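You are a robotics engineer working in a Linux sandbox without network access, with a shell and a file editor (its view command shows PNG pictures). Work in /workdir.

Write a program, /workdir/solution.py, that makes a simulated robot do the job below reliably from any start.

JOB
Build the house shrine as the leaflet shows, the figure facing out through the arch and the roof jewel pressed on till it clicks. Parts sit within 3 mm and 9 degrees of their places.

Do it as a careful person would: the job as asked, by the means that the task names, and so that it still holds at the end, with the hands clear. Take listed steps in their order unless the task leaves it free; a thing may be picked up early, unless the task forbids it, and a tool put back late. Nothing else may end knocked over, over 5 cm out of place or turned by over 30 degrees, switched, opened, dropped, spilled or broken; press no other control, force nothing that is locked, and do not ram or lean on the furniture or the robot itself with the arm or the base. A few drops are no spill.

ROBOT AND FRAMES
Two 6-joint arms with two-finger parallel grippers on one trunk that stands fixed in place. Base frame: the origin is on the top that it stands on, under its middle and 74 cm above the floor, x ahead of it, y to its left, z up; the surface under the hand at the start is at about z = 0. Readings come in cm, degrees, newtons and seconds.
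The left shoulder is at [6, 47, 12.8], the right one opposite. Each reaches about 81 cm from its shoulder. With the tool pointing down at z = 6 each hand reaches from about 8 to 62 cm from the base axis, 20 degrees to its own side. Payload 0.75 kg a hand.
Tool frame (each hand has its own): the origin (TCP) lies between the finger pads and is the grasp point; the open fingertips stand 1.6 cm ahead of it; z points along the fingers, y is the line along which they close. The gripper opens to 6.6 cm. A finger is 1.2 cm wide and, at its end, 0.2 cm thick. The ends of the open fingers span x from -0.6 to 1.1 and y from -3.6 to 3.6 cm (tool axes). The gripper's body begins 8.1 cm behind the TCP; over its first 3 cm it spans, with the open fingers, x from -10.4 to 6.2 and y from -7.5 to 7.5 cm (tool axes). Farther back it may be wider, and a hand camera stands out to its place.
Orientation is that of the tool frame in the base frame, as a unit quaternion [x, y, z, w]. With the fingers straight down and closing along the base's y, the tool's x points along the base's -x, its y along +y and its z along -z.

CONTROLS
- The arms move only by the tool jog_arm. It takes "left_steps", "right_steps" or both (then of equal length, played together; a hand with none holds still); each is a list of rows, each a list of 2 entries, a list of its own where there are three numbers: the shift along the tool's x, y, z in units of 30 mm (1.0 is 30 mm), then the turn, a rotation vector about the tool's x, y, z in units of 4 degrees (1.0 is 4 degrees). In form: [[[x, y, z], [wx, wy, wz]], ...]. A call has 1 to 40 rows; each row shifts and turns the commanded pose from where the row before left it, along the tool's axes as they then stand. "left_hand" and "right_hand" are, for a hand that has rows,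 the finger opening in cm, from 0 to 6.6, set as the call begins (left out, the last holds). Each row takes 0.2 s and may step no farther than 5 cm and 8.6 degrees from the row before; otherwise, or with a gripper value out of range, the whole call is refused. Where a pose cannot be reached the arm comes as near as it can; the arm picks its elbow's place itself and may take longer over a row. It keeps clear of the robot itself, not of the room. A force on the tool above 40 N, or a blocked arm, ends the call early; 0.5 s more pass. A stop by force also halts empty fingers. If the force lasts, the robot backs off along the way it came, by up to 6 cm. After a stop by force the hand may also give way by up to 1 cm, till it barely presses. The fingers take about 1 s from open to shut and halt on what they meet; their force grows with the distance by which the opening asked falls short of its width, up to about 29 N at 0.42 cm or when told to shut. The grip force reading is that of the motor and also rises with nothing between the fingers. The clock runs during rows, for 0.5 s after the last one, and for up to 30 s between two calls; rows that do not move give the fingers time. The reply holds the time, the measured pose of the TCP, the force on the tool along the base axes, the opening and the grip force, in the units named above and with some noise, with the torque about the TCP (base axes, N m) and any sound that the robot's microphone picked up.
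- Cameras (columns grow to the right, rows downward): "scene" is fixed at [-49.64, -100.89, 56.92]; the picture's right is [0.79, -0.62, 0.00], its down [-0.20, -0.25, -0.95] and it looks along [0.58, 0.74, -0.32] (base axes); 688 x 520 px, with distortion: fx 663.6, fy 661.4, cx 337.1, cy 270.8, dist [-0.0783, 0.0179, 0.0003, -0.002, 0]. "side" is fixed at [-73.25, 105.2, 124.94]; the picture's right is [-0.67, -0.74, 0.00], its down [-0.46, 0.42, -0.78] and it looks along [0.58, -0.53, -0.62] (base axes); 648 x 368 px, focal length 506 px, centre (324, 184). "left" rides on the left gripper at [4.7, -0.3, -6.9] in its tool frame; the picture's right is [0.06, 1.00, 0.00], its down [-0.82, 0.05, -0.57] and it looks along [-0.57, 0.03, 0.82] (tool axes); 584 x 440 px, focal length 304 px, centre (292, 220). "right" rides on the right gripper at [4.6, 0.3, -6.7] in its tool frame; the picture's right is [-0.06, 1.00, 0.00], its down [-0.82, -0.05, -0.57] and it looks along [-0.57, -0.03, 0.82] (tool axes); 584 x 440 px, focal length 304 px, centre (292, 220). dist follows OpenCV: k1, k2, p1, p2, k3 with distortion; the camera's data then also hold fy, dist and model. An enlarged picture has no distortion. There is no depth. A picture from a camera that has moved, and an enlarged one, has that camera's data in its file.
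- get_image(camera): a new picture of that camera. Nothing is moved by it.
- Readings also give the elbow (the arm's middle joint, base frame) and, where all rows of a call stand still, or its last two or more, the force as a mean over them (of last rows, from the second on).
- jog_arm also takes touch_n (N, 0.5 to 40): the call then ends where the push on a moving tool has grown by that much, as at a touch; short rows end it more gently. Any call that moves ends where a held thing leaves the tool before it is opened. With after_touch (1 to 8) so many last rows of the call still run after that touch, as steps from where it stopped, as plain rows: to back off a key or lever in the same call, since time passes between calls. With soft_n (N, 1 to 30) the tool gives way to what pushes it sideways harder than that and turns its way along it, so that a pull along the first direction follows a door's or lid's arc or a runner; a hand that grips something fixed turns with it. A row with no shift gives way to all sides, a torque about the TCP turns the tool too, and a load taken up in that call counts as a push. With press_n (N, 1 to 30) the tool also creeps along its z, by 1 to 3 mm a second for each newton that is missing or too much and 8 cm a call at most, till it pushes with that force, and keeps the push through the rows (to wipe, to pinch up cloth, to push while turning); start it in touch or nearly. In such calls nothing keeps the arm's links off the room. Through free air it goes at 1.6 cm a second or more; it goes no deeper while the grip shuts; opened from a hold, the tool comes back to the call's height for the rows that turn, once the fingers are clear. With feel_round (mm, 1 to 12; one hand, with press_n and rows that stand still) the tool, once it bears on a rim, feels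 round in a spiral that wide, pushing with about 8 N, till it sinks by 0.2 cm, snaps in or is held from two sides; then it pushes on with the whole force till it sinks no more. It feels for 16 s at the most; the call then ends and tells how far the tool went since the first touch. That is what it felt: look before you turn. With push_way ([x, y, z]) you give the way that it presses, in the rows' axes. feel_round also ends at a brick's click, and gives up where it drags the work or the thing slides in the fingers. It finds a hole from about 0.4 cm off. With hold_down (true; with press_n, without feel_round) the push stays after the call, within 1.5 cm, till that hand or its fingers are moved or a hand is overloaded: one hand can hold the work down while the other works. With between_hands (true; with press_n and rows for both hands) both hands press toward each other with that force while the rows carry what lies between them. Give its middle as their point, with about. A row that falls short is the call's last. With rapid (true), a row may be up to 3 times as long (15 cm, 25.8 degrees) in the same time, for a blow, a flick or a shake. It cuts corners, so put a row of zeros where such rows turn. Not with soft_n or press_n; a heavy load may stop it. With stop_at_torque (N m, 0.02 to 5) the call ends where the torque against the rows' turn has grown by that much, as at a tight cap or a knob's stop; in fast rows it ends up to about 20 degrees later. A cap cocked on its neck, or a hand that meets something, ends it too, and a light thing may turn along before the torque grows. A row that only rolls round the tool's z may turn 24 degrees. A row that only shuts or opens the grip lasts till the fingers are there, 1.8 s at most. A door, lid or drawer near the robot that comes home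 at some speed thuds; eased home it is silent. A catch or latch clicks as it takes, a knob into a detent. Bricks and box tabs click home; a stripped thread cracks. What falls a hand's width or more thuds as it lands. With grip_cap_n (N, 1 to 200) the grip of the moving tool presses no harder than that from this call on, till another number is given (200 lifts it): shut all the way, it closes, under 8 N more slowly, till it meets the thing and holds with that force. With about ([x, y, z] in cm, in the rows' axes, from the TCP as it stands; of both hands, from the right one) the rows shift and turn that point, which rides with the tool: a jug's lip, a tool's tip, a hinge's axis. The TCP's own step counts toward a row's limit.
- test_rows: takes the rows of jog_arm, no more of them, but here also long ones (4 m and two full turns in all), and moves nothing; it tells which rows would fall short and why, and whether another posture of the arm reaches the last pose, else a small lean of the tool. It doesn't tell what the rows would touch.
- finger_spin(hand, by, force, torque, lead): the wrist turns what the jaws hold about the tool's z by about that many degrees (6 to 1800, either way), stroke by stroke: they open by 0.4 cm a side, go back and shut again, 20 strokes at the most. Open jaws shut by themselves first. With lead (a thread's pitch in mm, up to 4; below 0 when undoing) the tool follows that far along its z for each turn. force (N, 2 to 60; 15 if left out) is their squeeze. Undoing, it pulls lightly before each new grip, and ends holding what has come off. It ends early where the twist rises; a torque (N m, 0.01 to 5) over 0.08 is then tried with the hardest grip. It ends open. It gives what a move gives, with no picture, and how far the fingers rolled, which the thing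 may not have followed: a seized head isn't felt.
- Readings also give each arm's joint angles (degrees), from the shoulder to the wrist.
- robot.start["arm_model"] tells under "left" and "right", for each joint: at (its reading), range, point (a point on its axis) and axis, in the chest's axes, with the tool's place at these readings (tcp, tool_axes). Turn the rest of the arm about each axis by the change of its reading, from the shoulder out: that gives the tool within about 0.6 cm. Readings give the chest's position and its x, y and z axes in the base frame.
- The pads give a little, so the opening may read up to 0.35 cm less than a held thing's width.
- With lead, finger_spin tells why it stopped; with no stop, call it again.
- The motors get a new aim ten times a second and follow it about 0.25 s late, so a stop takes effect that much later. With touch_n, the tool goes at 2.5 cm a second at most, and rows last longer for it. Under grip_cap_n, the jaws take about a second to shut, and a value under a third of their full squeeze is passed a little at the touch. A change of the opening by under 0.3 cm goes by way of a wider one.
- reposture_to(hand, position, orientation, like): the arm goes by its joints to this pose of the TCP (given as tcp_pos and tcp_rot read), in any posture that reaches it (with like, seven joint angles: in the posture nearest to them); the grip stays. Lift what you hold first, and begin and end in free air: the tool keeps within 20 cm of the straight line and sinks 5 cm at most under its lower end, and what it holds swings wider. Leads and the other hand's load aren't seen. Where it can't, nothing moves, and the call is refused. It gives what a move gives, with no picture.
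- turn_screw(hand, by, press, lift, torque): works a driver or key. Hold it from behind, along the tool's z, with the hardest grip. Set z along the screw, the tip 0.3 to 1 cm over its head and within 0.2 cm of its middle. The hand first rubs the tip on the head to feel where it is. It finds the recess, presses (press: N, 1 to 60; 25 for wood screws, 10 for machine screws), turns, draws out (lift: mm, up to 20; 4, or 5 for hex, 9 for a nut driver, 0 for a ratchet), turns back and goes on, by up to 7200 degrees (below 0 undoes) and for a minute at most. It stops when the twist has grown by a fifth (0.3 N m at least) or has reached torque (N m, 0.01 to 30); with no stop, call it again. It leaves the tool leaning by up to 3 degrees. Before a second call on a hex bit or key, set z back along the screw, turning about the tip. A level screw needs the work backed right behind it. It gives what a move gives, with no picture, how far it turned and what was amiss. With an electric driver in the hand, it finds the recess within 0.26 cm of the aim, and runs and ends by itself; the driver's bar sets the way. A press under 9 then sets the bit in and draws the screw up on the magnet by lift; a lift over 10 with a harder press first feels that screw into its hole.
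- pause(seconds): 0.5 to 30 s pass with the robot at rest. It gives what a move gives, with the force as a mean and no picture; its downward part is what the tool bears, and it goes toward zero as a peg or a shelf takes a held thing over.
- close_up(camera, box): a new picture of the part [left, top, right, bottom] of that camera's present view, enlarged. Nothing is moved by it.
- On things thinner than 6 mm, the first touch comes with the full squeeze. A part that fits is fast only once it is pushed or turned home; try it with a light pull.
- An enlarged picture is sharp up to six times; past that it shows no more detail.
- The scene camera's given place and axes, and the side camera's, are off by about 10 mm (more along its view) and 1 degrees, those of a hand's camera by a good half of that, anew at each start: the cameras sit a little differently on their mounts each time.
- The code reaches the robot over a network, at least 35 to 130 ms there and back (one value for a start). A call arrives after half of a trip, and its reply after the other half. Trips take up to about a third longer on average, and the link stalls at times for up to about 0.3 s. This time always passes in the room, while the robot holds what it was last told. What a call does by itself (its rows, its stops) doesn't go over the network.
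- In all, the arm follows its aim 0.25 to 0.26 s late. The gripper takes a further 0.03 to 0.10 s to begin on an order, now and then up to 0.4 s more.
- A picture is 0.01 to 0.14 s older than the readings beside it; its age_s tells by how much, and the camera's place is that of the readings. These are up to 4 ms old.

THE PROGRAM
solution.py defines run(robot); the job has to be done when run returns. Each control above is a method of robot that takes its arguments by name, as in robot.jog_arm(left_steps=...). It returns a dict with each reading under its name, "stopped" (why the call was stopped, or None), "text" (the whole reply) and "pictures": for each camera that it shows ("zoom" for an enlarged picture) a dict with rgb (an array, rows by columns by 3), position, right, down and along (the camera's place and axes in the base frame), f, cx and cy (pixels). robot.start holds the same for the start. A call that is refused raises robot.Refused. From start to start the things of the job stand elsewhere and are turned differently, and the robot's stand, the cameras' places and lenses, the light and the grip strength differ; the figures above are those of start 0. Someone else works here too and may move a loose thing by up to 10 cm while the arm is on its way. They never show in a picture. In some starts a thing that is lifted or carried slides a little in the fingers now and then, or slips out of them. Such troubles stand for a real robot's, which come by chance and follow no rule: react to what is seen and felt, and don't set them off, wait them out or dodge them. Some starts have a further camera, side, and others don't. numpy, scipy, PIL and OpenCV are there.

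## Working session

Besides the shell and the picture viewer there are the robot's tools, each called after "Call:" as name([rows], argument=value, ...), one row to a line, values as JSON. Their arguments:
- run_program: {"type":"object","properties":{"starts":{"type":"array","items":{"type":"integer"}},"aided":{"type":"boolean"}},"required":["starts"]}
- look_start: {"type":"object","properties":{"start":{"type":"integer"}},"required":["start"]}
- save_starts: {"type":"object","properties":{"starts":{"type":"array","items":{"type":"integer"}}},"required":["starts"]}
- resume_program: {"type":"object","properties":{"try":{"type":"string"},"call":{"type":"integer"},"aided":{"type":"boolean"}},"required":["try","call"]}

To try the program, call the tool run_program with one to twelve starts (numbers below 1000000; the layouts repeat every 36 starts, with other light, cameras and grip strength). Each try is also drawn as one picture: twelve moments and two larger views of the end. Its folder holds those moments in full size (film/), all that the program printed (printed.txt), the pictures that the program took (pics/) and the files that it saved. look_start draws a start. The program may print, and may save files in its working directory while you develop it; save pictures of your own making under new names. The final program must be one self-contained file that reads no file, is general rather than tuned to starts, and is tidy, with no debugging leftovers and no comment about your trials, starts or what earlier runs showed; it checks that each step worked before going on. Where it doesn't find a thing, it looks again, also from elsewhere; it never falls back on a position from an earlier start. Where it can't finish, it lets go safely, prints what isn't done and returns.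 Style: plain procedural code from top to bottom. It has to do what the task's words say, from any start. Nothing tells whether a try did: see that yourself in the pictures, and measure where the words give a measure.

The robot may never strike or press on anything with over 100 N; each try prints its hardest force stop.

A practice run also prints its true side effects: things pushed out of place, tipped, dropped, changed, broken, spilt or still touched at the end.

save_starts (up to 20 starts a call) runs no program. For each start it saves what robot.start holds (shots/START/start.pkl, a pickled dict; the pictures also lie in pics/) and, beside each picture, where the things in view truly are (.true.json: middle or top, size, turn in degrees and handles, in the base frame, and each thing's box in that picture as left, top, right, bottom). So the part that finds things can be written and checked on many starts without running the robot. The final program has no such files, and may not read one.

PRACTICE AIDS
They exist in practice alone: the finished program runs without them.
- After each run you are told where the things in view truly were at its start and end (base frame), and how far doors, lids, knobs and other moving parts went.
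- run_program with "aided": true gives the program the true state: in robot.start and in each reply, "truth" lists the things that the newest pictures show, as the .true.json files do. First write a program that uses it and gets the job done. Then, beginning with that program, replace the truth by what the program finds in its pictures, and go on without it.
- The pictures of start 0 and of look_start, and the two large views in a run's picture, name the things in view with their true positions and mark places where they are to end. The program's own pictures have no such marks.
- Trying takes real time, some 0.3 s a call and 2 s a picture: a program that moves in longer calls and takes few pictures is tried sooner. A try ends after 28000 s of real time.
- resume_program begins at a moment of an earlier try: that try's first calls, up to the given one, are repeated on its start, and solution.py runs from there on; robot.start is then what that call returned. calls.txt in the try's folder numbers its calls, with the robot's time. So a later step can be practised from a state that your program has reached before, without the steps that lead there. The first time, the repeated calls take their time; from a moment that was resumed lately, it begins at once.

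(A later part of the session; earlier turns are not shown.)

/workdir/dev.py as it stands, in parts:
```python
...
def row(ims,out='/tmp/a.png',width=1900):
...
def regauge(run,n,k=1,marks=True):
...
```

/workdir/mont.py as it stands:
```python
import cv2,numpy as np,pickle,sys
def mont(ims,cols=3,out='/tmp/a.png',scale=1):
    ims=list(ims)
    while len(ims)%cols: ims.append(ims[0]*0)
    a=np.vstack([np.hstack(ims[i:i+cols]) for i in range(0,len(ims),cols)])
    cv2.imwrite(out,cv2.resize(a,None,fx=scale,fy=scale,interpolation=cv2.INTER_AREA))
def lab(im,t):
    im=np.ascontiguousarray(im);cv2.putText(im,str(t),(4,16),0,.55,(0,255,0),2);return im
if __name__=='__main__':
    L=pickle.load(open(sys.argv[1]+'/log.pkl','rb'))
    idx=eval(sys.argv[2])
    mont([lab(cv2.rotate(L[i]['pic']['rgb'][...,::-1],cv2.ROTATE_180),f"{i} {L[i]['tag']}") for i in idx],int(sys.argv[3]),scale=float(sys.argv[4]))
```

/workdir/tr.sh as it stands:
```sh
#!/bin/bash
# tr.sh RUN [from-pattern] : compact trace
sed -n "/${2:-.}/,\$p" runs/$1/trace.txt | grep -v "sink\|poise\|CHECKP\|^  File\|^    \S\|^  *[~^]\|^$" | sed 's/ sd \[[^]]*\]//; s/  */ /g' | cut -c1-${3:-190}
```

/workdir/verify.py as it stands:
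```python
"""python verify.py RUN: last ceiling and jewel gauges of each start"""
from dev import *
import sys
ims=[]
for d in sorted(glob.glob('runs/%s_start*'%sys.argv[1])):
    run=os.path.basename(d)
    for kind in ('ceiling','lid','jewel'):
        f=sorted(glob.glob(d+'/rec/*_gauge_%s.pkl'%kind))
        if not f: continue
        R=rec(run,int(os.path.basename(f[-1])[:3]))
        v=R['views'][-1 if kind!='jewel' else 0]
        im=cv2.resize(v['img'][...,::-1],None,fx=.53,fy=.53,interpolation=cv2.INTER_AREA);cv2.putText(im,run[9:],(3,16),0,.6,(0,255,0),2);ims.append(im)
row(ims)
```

Call:
run_program(starts=[6012,6016,6020,6028,6030,6034,6036,6037])

```text
start 6012: the program ran to its end; ended at 1630 s after 1039 calls; force stops 0; side effects: none; picture: runs/039_start6012/film.png
truly, at the start (base frame, cm): shrine base middle [17.3, 3.4, 1.7], turned -88.0 degrees; lotus seat middle [37.3, 0.4, 1.3], turned -165.0 degrees; robed figure middle [47.5, -1.9, 3.7], turned -47.0 degrees; leaf halo middle [32.0, -29.4, 6.6], turned -7.0 degrees; lattice panel middle [34.1, -11.7, 6.5], turned -7.0 degrees; arch panel middle [33.6, -16.1, 6.5], turned -7.0 degrees; lattice panel middle [33.1, -20.5, 6.5], turned -7.0 degrees; plain panel middle [32.6, -24.8, 6.5], turned -7.0 degrees; grooved post middle [17.2, 33.8, 8.0], turned -68.0 degrees; grooved post middle [19.0, 29.1, 8.0], turned -68.0 degrees; grooved post middle [20.9, 24.5, 8.0], turned -68.0 degrees; grooved post middle [22.8, 19.8, 8.0], turned -68.0 degrees; ceiling board middle [42.1, 22.8, 1.2], turned -107.0 degrees; shrine roof middle [42.6, 44.2, 3.0], turned -51.0 degrees; candlestick middle [31.4, 1.8, 3.2], turned -53.0 degrees; candlestick middle [60.2, -25.0, 3.2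], turned 144.0 degrees
truly, at the end (base frame, cm): shrine base middle [21.8, -1.3, 1.7], turned -66.0 degrees; lotus seat middle [24.3, -0.2, 3.7], turned -65.0 degrees; robed figure middle [24.3, -0.2, 7.8], turned -65.0 degrees; leaf halo middle [27.0, 1.0, 7.0], turned -66.0 degrees; lattice panel middle [26.3, -4.1, 8.3], turned -156.0 degrees; arch panel middle [20.3, -1.9, 8.3], turned -66.0 degrees; lattice panel middle [22.7, 4.1, 8.3], turned -156.0 degrees; plain panel middle [28.6, 1.7, 8.3], turned -66.0 degrees; grooved post middle [22.2, -6.0, 8.4], turned -66.0 degrees; grooved post middle [18.6, 2.2, 8.4], turned -156.0 degrees; grooved post middle [30.5, -2.4, 8.4], turned -66.0 degrees; grooved post middle [26.8, 5.9, 8.4], turned -66.0 degrees; ceiling board middle [24.5, -0.1, 15.6], turned -156.0 degrees; shrine roof middle [24.5, -0.1, 18.4], turned 115.0 degrees; candlestick middle [13.4, 0.5, 5.0], turned -88.0 degrees; candlestick middle [17.6, -8.7, 5.0], turned 179.0 degrees
built 18 True  ha. lo. fi. po. po. po. po. pl. la. la. ar. bo. ca. ca. li. ce. ro. je~. cpu 141 MB 451

start 6016: the program ran to its end; ended at 1723 s after 1094 calls; force stops 0; side effects: none; picture: runs/039_start6016/film.png
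truly, at the start (base frame, cm): shrine base middle [36.1, 11.2, 1.7], turned -88.0 degrees; lotus seat middle [13.5, 11.7, 1.3], turned -111.0 degrees; robed figure middle [38.0, -1.7, 3.7], turned 22.0 degrees; leaf halo middle [41.7, -31.8, 6.6], turned 19.0 degrees; lattice panel middle [36.0, -15.0, 6.5], turned 19.0 degrees; arch panel middle [37.4, -19.2, 6.5], turned 19.0 degrees; lattice panel middle [38.8, -23.3, 6.5], turned 19.0 degrees; plain panel middle [40.3, -27.5, 6.5], turned 19.0 degrees; grooved post middle [19.2, 47.0, 8.0], turned -96.0 degrees; grooved post middle [18.6, 42.1, 8.0], turned -96.0 degrees; grooved post middle [18.1, 37.1, 8.0], turned -96.0 degrees; grooved post middle [17.5, 32.1, 8.0], turned -96.0 degrees; ceiling board middle [31.8, 30.9, 1.2], turned -92.0 degrees; shrine roof middle [34.8, 51.5, 3.0], turned 93.0 degrees; candlestick middle [15.9, -4.1, 3.2], turned -66.0 degrees; candlestick middle [6.6, -9.8, 3.2], turned -98.0 degrees
truly, at the end (base frame, cm): shrine base middle [30.4, -0.7, 1.7], turned -77.0 degrees; lotus seat middle [33.1, 0.0, 3.7], turned -167.0 degrees; robed figure middle [33.1, 0.0, 7.8], turned -78.0 degrees; leaf halo middle [36.0, 0.7, 7.0], turned -77.0 degrees; lattice panel middle [34.3, -4.3, 8.3], turned -166.0 degrees; arch panel middle [28.9, -1.0, 8.3], turned 103.0 degrees; lattice panel middle [32.3, 4.4, 8.3], turned 13.0 degrees; plain panel middle [37.7, 1.1, 8.3], turned 104.0 degrees; grooved post middle [36.7, 5.5, 8.4], turned -77.0 degrees; grooved post middle [38.8, -3.3, 8.4], turned 100.0 degrees; grooved post middle [27.9, 3.4, 8.4], turned 13.0 degrees; grooved post middle [30.0, -5.4, 8.4], turned 104.0 degrees; ceiling board middle [33.4, 0.0, 15.6], turned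 103.0 degrees; shrine roof middle [33.4, -0.1, 18.4], turned 103.0 degrees; candlestick middle [22.6, 2.6, 5.0], turned -129.0 degrees; candlestick middle [24.9, -7.1, 5.0], turned -160.0 degrees
built 18 True  ha. lo. fi. po. po. po. po. pl. la. la. ar. bo. ca. ca. li. ce. ro. je~. cpu 145 MB 449

start 6020: the program ran to its end; ended at 1666 s after 1053 calls; force stops 0; side effects: none; picture: runs/039_start6020/film.png
truly, at the start (base frame, cm): shrine base middle [39.6, 1.1, 1.7], turned -91.0 degrees; lotus seat middle [22.6, 3.5, 1.3], turned 163.0 degrees; robed figure middle [29.3, -22.0, 3.7], turned -139.0 degrees; leaf halo middle [40.1, -38.6, 6.6], turned -6.0 degrees; lattice panel middle [41.9, -21.0, 6.5], turned -6.0 degrees; arch panel middle [41.4, -25.3, 6.5], turned -6.0 degrees; lattice panel middle [41.0, -29.7, 6.5], turned -6.0 degrees; plain panel middle [40.5, -34.1, 6.5], turned -6.0 degrees; grooved post middle [21.4, 33.9, 8.0], turned -74.0 degrees; grooved post middle [22.7, 29.1, 8.0], turned -74.0 degrees; grooved post middle [24.1, 24.3, 8.0], turned -74.0 degrees; grooved post middle [25.5, 19.4, 8.0], turned -74.0 degrees; ceiling board middle [40.3, 18.0, 1.2], turned -99.0 degrees; shrine roof middle [51.1, 39.0, 3.0], turned 30.0 degrees; candlestick middle [38.8, -14.4, 3.2], turned -102.0 degrees; candlestick middle [25.8, -13.7, 3.2], turned -38.0 degrees
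truly, at the end (base frame, cm): shrine base middle [22.6, -3.1, 1.7], turned -80.0 degrees; lotus seat middle [25.3, -2.5, 3.7], turned -79.0 degrees; robed figure middle [25.3, -2.6, 7.8], turned -79.0 degrees; leaf halo middle [28.2, -2.1, 7.0], turned -80.0 degrees; lattice panel middle [26.2, -6.9, 8.3], turned 10.0 degrees; arch panel middle [21.1, -3.3, 8.3], turned -80.0 degrees; lattice panel middle [24.7, 1.9, 8.3], turned -170.0 degrees; plain panel middle [30.0, -1.7, 8.3], turned 100.0 degrees; grooved post middle [21.9, -7.8, 8.4], turned 10.0 degrees; grooved post middle [20.3, 1.1, 8.4], turned -170.0 degrees; grooved post middle [30.8, -6.2, 8.4], turned -80.0 degrees; grooved post middle [29.2, 2.7, 8.4], turned -80.0 degrees; ceiling board middle [25.6, -2.6, 15.6], turned -170.0 degrees; shrine roof middle [25.6, -2.6, 18.4], turned 101.0 degrees; candlestick middle [14.9, 0.7, 5.0], turned -138.0 degrees; candlestick middle [16.7, -9.2, 5.0], turned -87.0 degrees
built 18 True  ha. lo. fi. po. po. po. po. pl. la. la. ar. box. ca. ca. li. ce. ro. je~. cpu 144 MB 451

start 6028: the program ran to its end; ended at 1661 s after 1003 calls; force stops 0; side effects: none; picture: runs/039_start6028/film.png
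truly, at the start (base frame, cm): shrine base middle [28.5, -6.6, 1.7], turned -174.0 degrees; lotus seat middle [44.9, -12.0, 1.3], turned 13.0 degrees; robed figure middle [40.6, -47.3, 3.7], turned 166.0 degrees; leaf halo middle [39.7, -38.6, 6.6], turned -3.0 degrees; lattice panel middle [40.6, -20.9, 6.5], turned -3.0 degrees; arch panel middle [40.4, -25.3, 6.5], turned -3.0 degrees; lattice panel middle [40.2, -29.7, 6.5], turned -3.0 degrees; plain panel middle [40.0, -34.1, 6.5], turned -3.0 degrees; grooved post middle [14.5, 31.3, 8.0], turned -70.0 degrees; grooved post middle [16.2, 26.6, 8.0], turned -70.0 degrees; grooved post middle [17.9, 21.9, 8.0], turned -70.0 degrees; grooved post middle [19.7, 17.2, 8.0], turned -70.0 degrees; ceiling board middle [39.3, 22.4, 1.2], turned -86.0 degrees; shrine roof middle [39.2, 41.0, 3.0], turned 96.0 degrees; candlestick middle [32.7, -44.1, 3.2], turned 62.0 degrees; candlestick middle [52.0, -37.7, 3.2], turned 64.0 degrees
truly, at the end (base frame, cm): shrine base middle [22.6, -4.8, 1.7], turned -163.0 degrees; lotus seat middle [23.4, -7.3, 3.7], turned 17.0 degrees; robed figure middle [23.4, -7.3, 7.8], turned -163.0 degrees; leaf halo middle [24.3, -10.3, 7.0], turned -163.0 degrees; lattice panel middle [19.3, -9.0, 8.3], turned 107.0 degrees; arch panel middle [22.3, -3.3, 8.3], turned -163.0 degrees; lattice panel middle [27.9, -6.3, 8.3], turned 107.0 degrees; plain panel middle [24.9, -11.9, 8.3], turned 17.0 degrees; grooved post middle [29.2, -10.6, 8.4], turned -73.0 degrees; grooved post middle [20.6, -13.3, 8.4], turned -74.0 degrees; grooved post middle [26.5, -2.0, 8.4], turned -73.0 degrees; grooved post middle [17.9, -4.7, 8.4], turned -73.0 degrees; ceiling board middle [23.6, -7.7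, 15.6], turned 17.0 degrees; shrine roof middle [23.7, -7.7, 18.4], turned -73.0 degrees; candlestick middle [25.4, 3.4, 5.0], turned 19.0 degrees; candlestick middle [15.8, 0.4, 5.0], turned -9.0 degrees
built 18 True  ha. lo. fi. po. po. po. po. pl. la. la. ar. bo. ca. ca. li. ce. ro. je~. cpu 138 MB 439

start 6030: the program ran to its end; ended at 1809 s after 1133 calls; force stops 0; side effects: none; picture: runs/039_start6030/film.png
truly, at the start (base frame, cm): shrine base middle [32.2, 2.0, 1.7], turned 83.0 degrees; lotus seat middle [21.2, 18.7, 1.3], turned -93.0 degrees; robed figure middle [19.8, -14.0, 3.7], turned 27.0 degrees; leaf halo middle [34.4, -34.2, 6.6], turned -4.0 degrees; lattice panel middle [35.7, -16.5, 6.5], turned -4.0 degrees; arch panel middle [35.3, -20.9, 6.5], turned -4.0 degrees; lattice panel middle [35.0, -25.3, 6.5], turned -4.0 degrees; plain panel middle [34.7, -29.7, 6.5], turned -4.0 degrees; grooved post middle [21.5, 42.0, 8.0], turned -80.0 degrees; grooved post middle [22.5, 37.1, 8.0], turned -78.0 degrees; grooved post middle [23.6, 32.2, 8.0], turned -78.0 degrees; grooved post middle [24.6, 27.3, 8.0], turned -78.0 degrees; ceiling board middle [37.6, 22.5, 1.2], turned -91.0 degrees; shrine roof middle [48.2, 44.0, 3.0], turned -147.0 degrees; candlestick middle [52.3, -16.4, 3.2], turned 24.0 degrees; candlestick middle [15.9, -1.8, 3.2], turned 160.0 degrees
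truly, at the end (base frame, cm): shrine base middle [26.6, -2.9, 1.7], turned 96.0 degrees; lotus seat middle [23.9, -3.2, 3.7], turned 96.0 degrees; robed figure middle [23.9, -3.2, 7.8], turned 96.0 degrees; leaf halo middle [20.9, -3.5, 7.0], turned 95.0 degrees; lattice panel middle [23.2, 1.3, 8.3], turned -174.0 degrees; arch panel middle [28.1, -2.7, 8.3], turned -84.0 degrees; lattice panel middle [24.1, -7.7, 8.3], turned 6.0 degrees; plain panel middle [19.1, -3.7, 8.3], turned -85.0 degrees; grooved post middle [27.6, 1.7, 8.4], turned -174.0 degrees; grooved post middle [28.6, -7.2, 8.4], turned 96.0 degrees; grooved post middle [18.7, 0.8, 8.4], turned 99.0 degrees; grooved post middle [19.6, -8.2, 8.4], turned -84.0 degrees; ceiling board middle [23.6, -3.3, 15.6], turned 6.0 degrees; shrine roof middle [23.5, -3.3, 18.4], turned -84.0 degrees; candlestick middle [33.0, 2.8, 5.0], turned 118.0 degrees; candlestick middle [34.0, -7.2, 5.0], turned -56.0 degrees
built 18 True  ha. lo. fi. po. po. po. po. plfxfx. lafxfx. la. ar. bo. ca. ca. li. ce. ro!. je~. cpu 159 MB 460

start 6034: the program ran to its end; ended at 1755 s after 1117 calls; force stops 0; side effects: none; picture: runs/039_start6034/film.png
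truly, at the start (base frame, cm): shrine base middle [39.1, -4.8, 1.7], turned 60.0 degrees; lotus seat middle [19.4, -20.2, 1.3], turned 17.0 degrees; robed figure middle [23.7, 5.9, 3.7], turned 84.0 degrees; leaf halo middle [40.9, -42.2, 6.6], turned 2.0 degrees; lattice panel middle [40.3, -24.5, 6.5], turned 2.0 degrees; arch panel middle [40.5, -28.9, 6.5], turned 2.0 degrees; lattice panel middle [40.6, -33.3, 6.5], turned 2.0 degrees; plain panel middle [40.8, -37.7, 6.5], turned 2.0 degrees; grooved post middle [17.3, 23.4, 8.0], turned -101.0 degrees; grooved post middle [16.3, 18.5, 8.0], turned -101.0 degrees; grooved post middle [15.4, 13.6, 8.0], turned -101.0 degrees; grooved post middle [14.4, 8.7, 8.0], turned -101.0 degrees; ceiling board middle [32.0, 17.5, 1.2], turned -69.0 degrees; shrine roof middle [48.2, 39.4, 3.0], turned 139.0 degrees; candlestick middle [49.0, -21.8, 3.2], turned -135.0 degrees; candlestick middle [21.0, -44.3, 3.2], turned 85.0 degrees
truly, at the end (base frame, cm): shrine base middle [26.9, -10.7, 1.7], turned 37.0 degrees; lotus seat middle [25.3, -8.5, 3.7], turned 127.0 degrees; robed figure middle [25.2, -8.5, 7.8], turned 38.0 degrees; leaf halo middle [23.5, -6.1, 7.0], turned 37.0 degrees; lattice panel middle [28.8, -5.6, 8.3], turned -53.0 degrees; arch panel middle [27.8, -11.9, 8.3], turned 37.0 degrees; lattice panel middle [21.6, -11.0, 8.3], turned -53.0 degrees; plain panel middle [22.4, -4.7, 8.3], turned 37.0 degrees; grooved post middle [18.9, -7.3, 8.4], turned 127.0 degrees; grooved post middle [26.1, -2.0, 8.4], turned -53.0 degrees; grooved post middle [24.2, -14.6, 8.4], turned -143.0 degrees; grooved post middle [31.4, -9.2, 8.4], turned -53.0 degrees; ceiling board middle [25.2, -8.3, 15.6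], turned 36.0 degrees; shrine roof middle [25.2, -8.2, 18.4], turned -144.0 degrees; candlestick middle [27.0, -19.1, 5.0], turned -54.0 degrees; candlestick middle [35.0, -13.2, 5.0], turned 62.0 degrees
built 18 True  ha. lo. fi. po. po. po. po. pl. la. la. ar. bo. ca. ca. li. ce. ro. je.~C~. cpu 161 MB 453

start 6036: the program ran to its end; ended at 1590 s after 1039 calls; force stops 0; side effects: none; picture: runs/039_start6036/film.png
truly, at the start (base frame, cm): shrine base middle [37.8, 1.3, 1.7], turned 91.0 degrees; lotus seat middle [29.1, -14.9, 1.3], turned -139.0 degrees; robed figure middle [48.2, -17.3, 3.7], turned 62.0 degrees; leaf halo middle [39.4, -34.8, 6.6], turned -2.0 degrees; lattice panel middle [40.1, -17.1, 6.5], turned -2.0 degrees; arch panel middle [39.9, -21.4, 6.5], turned -2.0 degrees; lattice panel middle [39.8, -25.8, 6.5], turned -2.0 degrees; plain panel middle [39.6, -30.2, 6.5], turned -2.0 degrees; grooved post middle [21.3, 34.6, 8.0], turned -73.0 degrees; grooved post middle [22.7, 29.8, 8.0], turned -73.0 degrees; grooved post middle [24.2, 25.1, 8.0], turned -73.0 degrees; grooved post middle [25.6, 20.3, 8.0], turned -73.0 degrees; ceiling board middle [44.2, 19.2, 1.2], turned -82.0 degrees; shrine roof middle [50.3, 36.8, 3.0], turned -94.0 degrees; candlestick middle [22.0, -14.9, 3.2], turned 169.0 degrees; candlestick middle [17.0, 4.6, 3.2], turned 135.0 degrees
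truly, at the end (base frame, cm): shrine base middle [26.5, -3.0, 1.7], turned 103.0 degrees; lotus seat middle [23.9, -3.6, 3.7], turned 13.0 degrees; robed figure middle [23.9, -3.6, 7.8], turned 103.0 degrees; leaf halo middle [21.0, -4.2, 7.0], turned 103.0 degrees; lattice panel middle [22.6, 0.8, 8.3], turned 13.0 degrees; arch panel middle [28.0, -2.6, 8.3], turned -77.0 degrees; lattice panel middle [24.5, -8.0, 8.3], turned -167.0 degrees; plain panel middle [19.2, -4.6, 8.3], turned 103.0 degrees; grooved post middle [27.0, 1.8, 8.4], turned -77.0 degrees; grooved post middle [29.0, -7.0, 8.4], turned -77.0 degrees; grooved post middle [18.2, -0.2, 8.4], turned -77.0 degrees; grooved post middle [20.2, -9.0, 8.4], turned -77.0 degrees; ceiling board middle [23.6, -3.6, 15.6], turned 13.0 degrees; shrine roof middle [23.7, -3.6, 18.4], turned -167.0 degrees; candlestick middle [34.3, -6.3, 5.0], turned -86.0 degrees; candlestick middle [32.2, 3.4, 5.0], turned 58.0 degrees
built 18 True  ha. lo. fi. po. po. po. po. pl. la. la. ar. bo. ca. ca. li. ce. ro. je~. cpu 140 MB 447

start 6037: the program ran to its end; ended at 1656 s after 1022 calls; force stops 0; side effects: none; picture: runs/039_start6037/film.png
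truly, at the start (base frame, cm): shrine base middle [34.1, -2.1, 1.7], turned 111.0 degrees; lotus seat middle [49.5, -35.8, 1.3], turned 152.0 degrees; robed figure middle [49.4, -8.1, 3.7], turned 101.0 degrees; leaf halo middle [40.0, -44.3, 6.6], turned 3.0 degrees; lattice panel middle [39.3, -26.6, 6.5], turned 3.0 degrees; arch panel middle [39.5, -31.0, 6.5], turned 3.0 degrees; lattice panel middle [39.7, -35.4, 6.5], turned 3.0 degrees; plain panel middle [39.8, -39.8, 6.5], turned 3.0 degrees; grooved post middle [24.6, 28.9, 8.0], turned -102.0 degrees; grooved post middle [23.5, 24.0, 8.0], turned -102.0 degrees; grooved post middle [22.5, 19.1, 8.0], turned -102.0 degrees; grooved post middle [21.5, 14.2, 8.0], turned -102.0 degrees; ceiling board middle [38.9, 21.1, 1.2], turned 101.0 degrees; shrine roof middle [59.8, 37.9, 3.0], turned 165.0 degrees; candlestick middle [37.9, -17.2, 3.2], turned -74.0 degrees; candlestick middle [16.4, -10.4, 3.2], turned -27.0 degrees
truly, at the end (base frame, cm): shrine base middle [29.7, -8.7, 1.7], turned 111.0 degrees; lotus seat middle [27.2, -9.7, 3.7], turned -159.0 degrees; robed figure middle [27.3, -9.7, 7.8], turned 112.0 degrees; leaf halo middle [24.4, -10.7, 7.0], turned 111.0 degrees; lattice panel middle [25.3, -5.5, 8.3], turned 21.0 degrees; arch panel middle [31.2, -8.2, 8.3], turned -69.0 degrees; lattice panel middle [28.6, -13.9, 8.3], turned 21.0 degrees; plain panel middle [22.7, -11.4, 8.3], turned 111.0 degrees; grooved post middle [29.5, -3.9, 8.4], turned 111.0 degrees; grooved post middle [32.8, -12.3, 8.4], turned 112.0 degrees; grooved post middle [21.1, -7.2, 8.4], turned 112.0 degrees; grooved post middle [24.4, -15.6, 8.4], turned 115.0 degrees; ceiling board middle [27.0, -9.8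, 15.6], turned -69.0 degrees; shrine roof middle [26.9, -9.8, 18.4], turned 21.0 degrees; candlestick middle [34.4, -1.5, 5.0], turned -143.0 degrees; candlestick middle [38.0, -10.8, 5.0], turned 158.0 degrees
built 18 True  ha. lo. fi. po. po. pox. po. pl. la. la. ar. bo. ca. ca. li. ce. ro. je~. cpu 145 MB 454
```

```bash
cd /workdir; ./tr.sh 039_start6030 "===== roof" 170 | head -40; echo; sed -n '/===== jewel/,$p' runs/039_start6034/trace.txt | cut -c1-170; python verify.py 039
```

```text
1599.1 #1004 ===== roof
1611.5 #1011 sight 126 roof left True share 0.79 suits 0.39 [0.08 0.03 0.07 0.03 0.03 0.19]
1627.8 #1022 grasped roof left gap 3.33 28.4 tilt 24
1627.8 #1023 !! stopped in row 7 (left hand): the held thing left the tool; the commanded pose is now the []
1630.0 #1023 the left arm was stopped: stopped in row 7 (left hand): the held thing left the tool; the commanded pose is now the measured one
1642.6 #1031 roof peak 0.23 [47.5 44. ]
1651.2 #1037 examined roof [47.5 43.92 0.11] 32.4 2 share 0.75 suits 0.58
1661.5 #1043 examined base [26.49 -3. -0.02] 95.8 2 share 0.91 suits 0.61
1675.1 #1050 sight 129 roof left True share 0.81 suits 0.43 [0.17 0.08 0.07 0.02 0.06 0.25]
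1685.0 #1056 grasped roof left gap 3.37 28.3 tilt 24
1700.2 #1063 gauge 130 roof +- OK 0.76 [0.71 0.79] moved [-0.06 -0.04 -0.52 -0. -0.62 -0.14] off [ 0.14 -0.09 3.09 -1.4 -1.98 -0.4 ]
1717.0 #1073 gauge 131 roof ++- OK 0.74 [0.7 0.71 0.79] moved [ 0.05 0.01 -0.06 0.05 0.11 0.21] off [ 0.2 0.13 2.04 0.38 -0.2 0.48]
1727.9 #1080 gauge 132 roof +- OK 0.73 [0.7 0.77] moved [ 0.15 0.04 0.04 0.02 -0.91 0.01] off [-0.18 0.1 0.06 0.01 -0.1 0.07]
1727.9 #1080 >> insert True
1734.1 #1085 gauge 133 roof +- OK 0.72 [0.72] moved [ 0. 0.05 0.01 -0.07 -0.09 0.14] off [ 0. 0.05 0.01 -0.07 -0.09 0.14]
1734.1 #1085 >> confirm True
1734.1 #1085 ===== jewel
1745.3 #1092 sight 134 jewel right True share 1.00 suits 0.75 [ 0.03 0.01 -0. 0.02 -0. 0. ]
1758.9 #1101 grasped jewel right gap 2.12 28.2 tilt 24
1772.4 #1109 gauge 135 jewel ++ OK 0.68 [0.55 0.79] moved [ 0.12 0.01 -0.18 0.3 -0.36 -0.01] off [ 0.41 0.13 3.61 0.68 -0.59 -0. ]
1786.0 #1119 gauge 136 jewel +++ OK 0.67 [0.49 0.92 0.66] moved [-0.07 0.03 0.09 -0. -0.11 -0. ] off [-0.11 0.03 1.77 -0.25 -0.41 0. ]
1794.9 #1124 !! ['heard: snap']
1796.5 #1124 >> insert True
1801.5 #1129 gauge 137 jewel ++ OK 0.87 [0.89 0.84] moved [ 0.02 -0.02 -0.05 -0.34 -0.25 -0. ] off [ 0.03 -0.03 -0.05 -0.34 -0.25 0. ]
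1801.5 #1129 >> confirm True
1809.4 #1133 The shrine is built, and the jewel has clicked.

1468.0 #951 ===== jewel
1479.9 #958   sight 118 jewel right True share 1.00 suits 0.89 [ 0.04 -0.05 -0.01 -0.   -0.01  0.  ]
1481.3 #959   poise 1 [-0.15 -0.04  2.68 -1.1   6.23  0.08] q [ 46.  -5. 133.  -0.  59.  76.]
1482.8 #960     sink 1.70: 1.64 [-0.01  0.   -0.97  3.94 -0.06] fz 0.8
1484.4 #961     sink 0.60: 0.61 [-0.03  0.08 -0.11  1.77  0.16] fz 1.1
1486.0 #962     sink 0.01: 0.02 [ 0.    0.01 -0.06  0.31  0.32] fz 0.6
1488.0 #963   grasped jewel right gap 2.12 33.3 tilt 0
1507.0 #971   gauge 119 jewel ++ OK 0.68 [0.96 0.32] moved [-0.14 -0.43 -0.19  0.22  0.04  0.  ] off [-0.19 -0.44  3.57 -0.06  0.12  0.  ] sd [0.76 0.78 0.54]
1507.0 #971   poise 0 [-0.19 -0.44  2.97 -0.06  0.12  0.  ] q [ 64.  15.  63.  -0. 103. -62.]
1509.4 #972     sink 1.90: 1.95 [ 0.02  0.07 -0.1  -0.18  0.01] fz 1.9
1511.1 #973     sink 1.90: 1.94 [-0.06 -0.   -0.1   0.08 -0.1 ] fz 1.1
1512.9 #974     sink 1.90: 1.63 [ 0.03  0.02 -0.09  0.09  0.38] fz 1.7
1525.5 #980   gauge 120 jewel +++ OK 0.51 [0.98 0.18 0.24] moved [ 0.01 -0.08 -0.06  0.09  0.01 -0.01] off [ 0.   -0.16  1.42  0.1   0.42  0.  ] sd [0.48 0.49 0.46]
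1528.2 #981     sink 1.60: 1.58 [ 0.02  0.03 -0.    0.1   0.24] fz -0.4
1531.0 #982     sink 0.55: 0.59 [ 0.03 -0.04 -0.06  0.2  -0.19] fz 2.4
1532.6 #983     sink 0.19: 0.57 [ 0.1  -0.02  0.04 -0.01 -0.25] fz 14.1
1532.6 #985   gauge 121 jewel ++ LOW 0.28 [0.12 0.35] moved [-0.07 -0.04  0.02  0.32  0.03 -0.  ] off [ 0.02 -0.06  0.6   0.36  0.02 -0.  ] sd [0.56 0.58 0.56]
1534.8 #986     press 6 [-0.    0.08 -0.02] [-1.4, -1.3, 16.2] False
1536.4 #987     press 9 [-0.1   0.03 -0.04] [-1.1, -0.4, 13.7] False
1538.0 #988     press 12 [-0.07  0.07 -0.08] [-0.1, 0.7, 17.1] False
1538.0 #988   >> insert True
1538.9 #990    !!  ['heard: thud']
1543.1 #993   gauge 122 jewel ++ LOW 0.17 [0.18 0.15] moved [ 0.04 -0.03 -0.04 -0.23  0.22  0.  ] off [ 0.04 -0.03 -0.04 -0.23  0.22  0.  ] sd [0.71 0.68 0.58]
1549.4 #998   gauge 123 jewel +++ LOW 0.12 [0.16 0.01 0.19] moved [ 0.34 -0.04  0.02 -0.05  1.12  0.  ] off [ 0.34 -0.04  0.02 -0.05  1.12  0.  ] sd [0.79 0.83 0.65]
1555.7 #1003   gauge 124 jewel +++ LOW 0.16 [0.05 0.24 0.15] moved [ 0.54  0.46 -0.87 -0.71  1.91  0.01] off [ 0.54  0.46 -0.87 -0.71  1.91  0.  ] sd [1.02 1.1  1.08]
1555.7 #1003   >> confirm False
1597.5 #1027   examined jewel [16.23  1.26  1.43] 100.4 2 share 0.93 suits 0.77
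1606.9 #1033   examined base [ 26.37 -10.98   0.03] 36.0 2 share 0.84 suits 0.48
1628.3 #1040   sight 127 jewel left True share 1.00 suits 0.83 [ 0.01  0.13 -0.01  0.01  0.01  1.28]
1630.9 #1042   poise 2 [ 0.08  0.13  2.54  5.81 -3.22  0.26] q [  80.   19.  101.   -5.   50. -162.]
1632.5 #1043     sink 1.70: 1.72 [ 0.07 -0.02  3.99 -2.52 -0.01] fz 1.1
1634.0 #1044     sink 0.60: 0.55 [-0.03  0.    1.77 -0.84 -0.11] fz 1.0
1635.6 #1045     sink -0.05: 0.02 [-0.01 -0.01  0.48 -0.09  0.12] fz 0.2
1638.6 #1047   grasped jewel left gap 2.12 32.9 tilt 17
1651.9 #1052   poise 1 [-0.16  0.01  2.34  3.65  0.39 -0.15] q [ 53.  17. 103.  -1.  64.   8.]
1653.5 #1053     sink 1.00: 0.92 [-0.09  0.02  1.48  0.36  0.07] fz 1.1
1655.0 #1054     sink 0.52: 0.69 [ 0.05 -0.06  0.91 -0.01  0.05] fz 0.7
1656.6 #1055     sink 0.29: 0.38 [ 0.05 -0.07  0.33  0.03  0.05] fz -0.3
1658.2 #1056     sink -0.02: 0.14 [ 0.06 -0.1  -0.17 -0.02 -0.07] fz 1.2
1659.8 #1057     sink -0.26: -0.06 [ 0.05 -0.16 -0.75  0.02 -0.08] fz 7.3
1661.5 #1058     sink -0.40: -0.07 [ 0.06 -0.23 -1.1  -0.07 -0.08] fz 8.4
1663.1 #1059     sink -0.55: -0.05 [ 0.09 -0.26 -1.86 -0.15 -0.09] fz 10.8
1690.5 #1077   examined jewel [29.32 17.38  0.89] -26.2 2 share 0.98 suits 0.78
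1700.2 #1082   sight 129 jewel left True share 1.00 suits 0.82 [-0.02 -0.09 -0.03 -0.   -0.   -0.07]
1701.5 #1083   poise 1 [0.02 0.04 2.79 2.87 0.38 0.02] q [ 48.  49.  61.   7. 117.   8.]
1703.1 #1084     sink 1.70: 1.76 [ 0.02 -0.07  1.54  0.14 -0.16] fz -0.4
1704.7 #1085     sink 0.60: 0.59 [-0.03 -0.02  0.24  0.3  -0.21] fz 0.3
1706.3 #1086     sink -0.01: -0.04 [-0.    0.02 -0.28 -0.11 -0.1 ] fz 0.3
1709.2 #1088   grasped jewel left gap 2.12 32.9 tilt 44
1721.7 #1096   gauge 130 jewel ++ OK 0.66 [0.41 0.92] moved [ 0.04 -0.06 -0.05 -0.24  0.06  0.03] off [ 0.18  0.09  4.12 -0.45 -0.39 -0.  ] sd [0.75 0.84 0.58]
1721.7 #1096   poise 0 [ 0.18  0.1   3.52 -0.45 -0.39  0.  ] q [72. 22. 59. -3. 63.  3.]
1724.3 #1097     sink 1.90: 1.76 [-0.02  0.02 -0.04 -0.35  0.06] fz 1.9
1726.0 #1098     sink 1.90: 1.98 [ 0.04 -0.02 -0.07  0.02  0.05] fz 2.0
1727.8 #1099     sink 1.90: 1.80 [-0.04 -0.01 -0.07  0.03  0.05] fz 1.5
1733.6 #1104   gauge 131 jewel +++ OK 0.79 [0.63 0.92 0.84] moved [ 0.01  0.1   0.09  0.3  -0.01 -0.01] off [-0.05  0.13  1.75  0.48 -0.05 -0.  ] sd [0.47 0.49 0.46]
1736.6 #1105     sink 1.60: 1.91 [-0.02 -0.    0.03 -0.07  0.14] fz 0.0
1739.4 #1106     sink 0.55: 0.48 [ 0.02  0.04  0.26 -0.36 -0.04] fz 2.4
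1741.0 #1107     sink 0.08: 0.12 [-0.   -0.06  0.   -0.31  0.1 ] fz 3.7
1741.0 #1108    !!  ['heard: snap']
1742.5 #1108     sink -0.28: 0.02 [-0.1  -0.11 -0.28 -0.06 -0.08] fz 6.8
1742.5 #1108   >> insert True
1747.2 #1113   gauge 132 jewel ++ OK 0.81 [0.92 0.72] moved [ 0.02 -0.01  0.02 -0.34 -0.35  0.  ] off [ 0.   -0.02  0.02 -0.34 -0.35 -0.  ] sd [0.53 0.53 0.49]
1747.2 #1113   >> confirm True
1747.2 #1113 CHECKPOINT jewel cpu 161
1754.6 #1117 The shrine is built, and the jewel has clicked.
```

View /tmp/a.png

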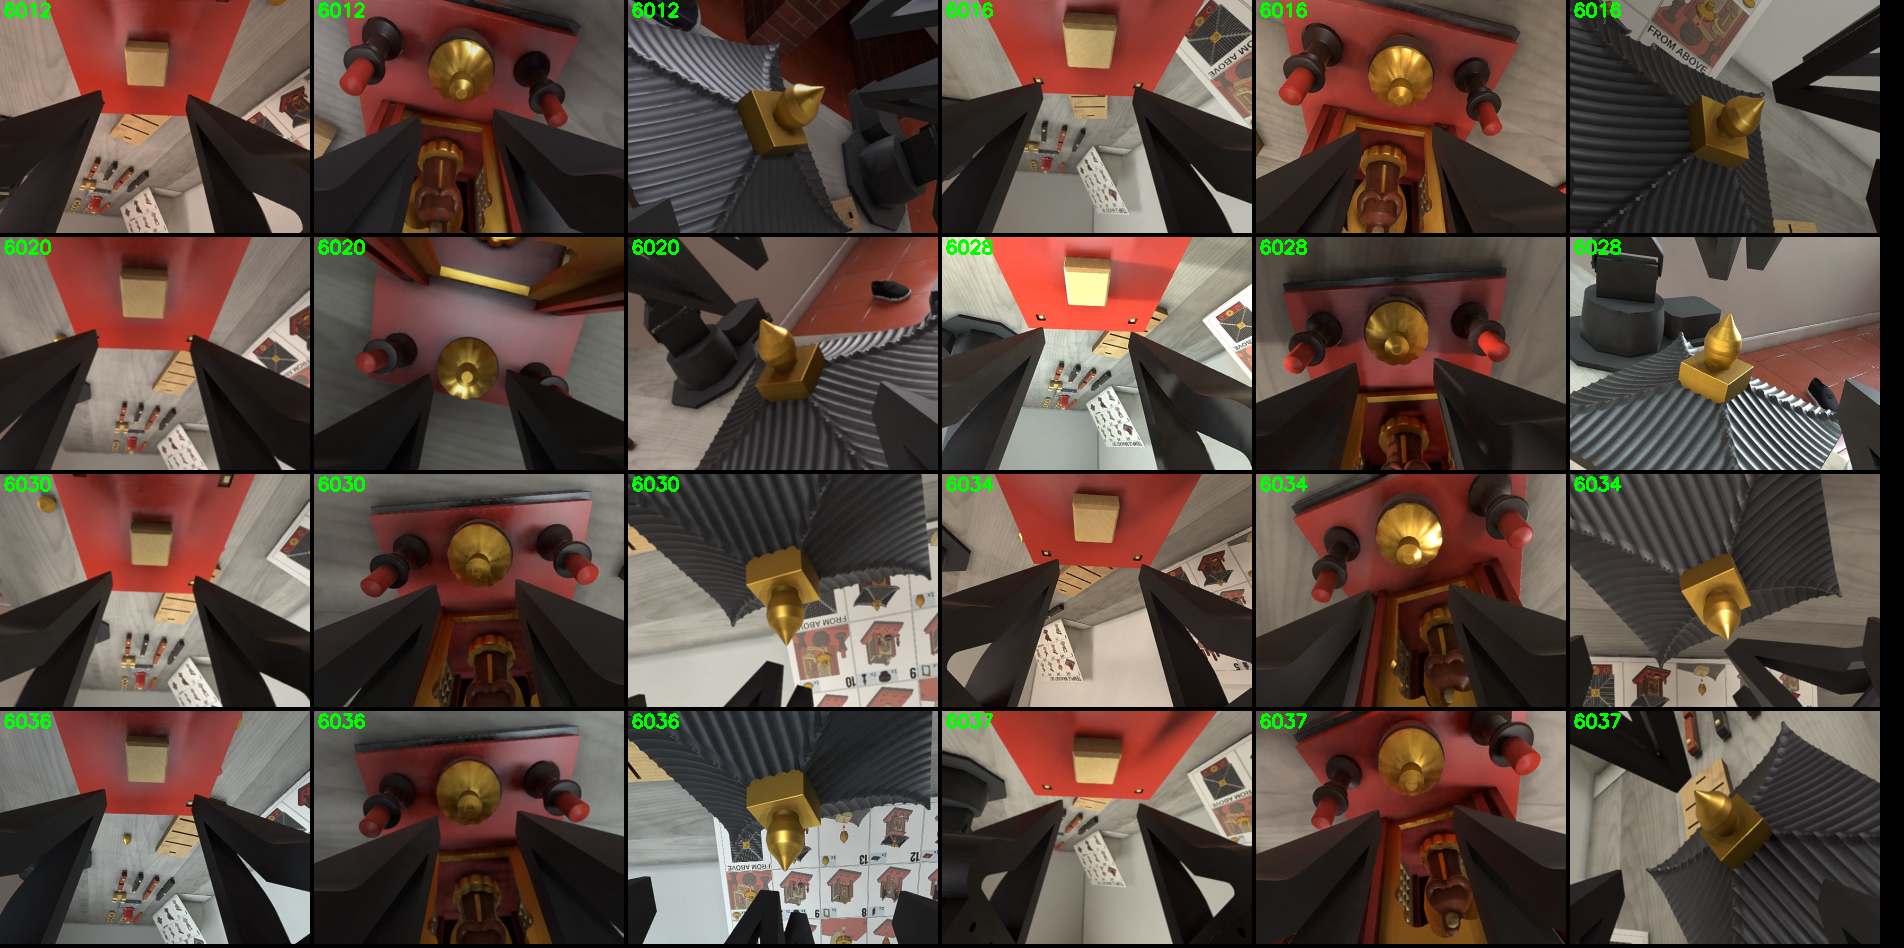

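```bash
cd /workdir; cat > t.py <<'EOF'
from dev import *
ims=[]
for n in (119,120,121):
    R,T,im=regauge('039_start6034',n)
    ims+=im
row(ims)
EOF
sed -n '/^def regauge/,/^def /p;/^def row/,/^def /p' dev.py; python t.py
```

```text
def row(ims,out='/tmp/a.png',width=1900):
    rows,cur=[],[]
    for im in ims:
        if cur and sum(i.shape[1]+4 for i in cur)+im.shape[1]>width: rows.append(cur);cur=[]
        cur.append(im)
    rows.append(cur);R=[]
    for r in rows:
        H=max(i.shape[0] for i in r);a=np.hstack([cv2.copyMakeBorder(i,0,H-i.shape[0]+4,0,4,0) for i in r]);R.append(cv2.copyMakeBorder(a,0,0,0,max(0,width+4-a.shape[1]),0)[:,:width+4])
    cv2.imwrite(out,np.vstack(R))
def shrink(v,P,scale=30):
def regauge(run,n,k=1,marks=True):
    "replay a record; gives the record, the pose and pictures with the fitted outlines"
    R=rec(run,n);ims=[];name=R['name'];M=SHAPES[kind_of(name)]
    if R['kind']!='gauge':
        o=owner_of(name);T=R['T'] if R['T'] is not None else R['guess']
        return R,T,[draw(v,whole(o),T,k=k) for v in R['views']]
    T=gauge(name,R['views'],R['guess'],R['doubt'],R['held'],R['least'],R['yaws'])
    for v in R['views']:
        sh=(whole('base',[name]),THINGS['base']);P=R['guess'] if T is None else T;P=v['drift']@P if R['held'] else P
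        if not marks: ims.append(cv2.resize(v['img'][...,::-1],None,fx=k,fy=k,interpolation=cv2.INTER_CUBIC));continue
        im=draw(v,*sh,[(M,P)],col=(255,255,0),k=k);ims.append(draw(v,M,P,[sh],im=im,k=k))
    return R,T,ims
def state_of(run,tag):
```

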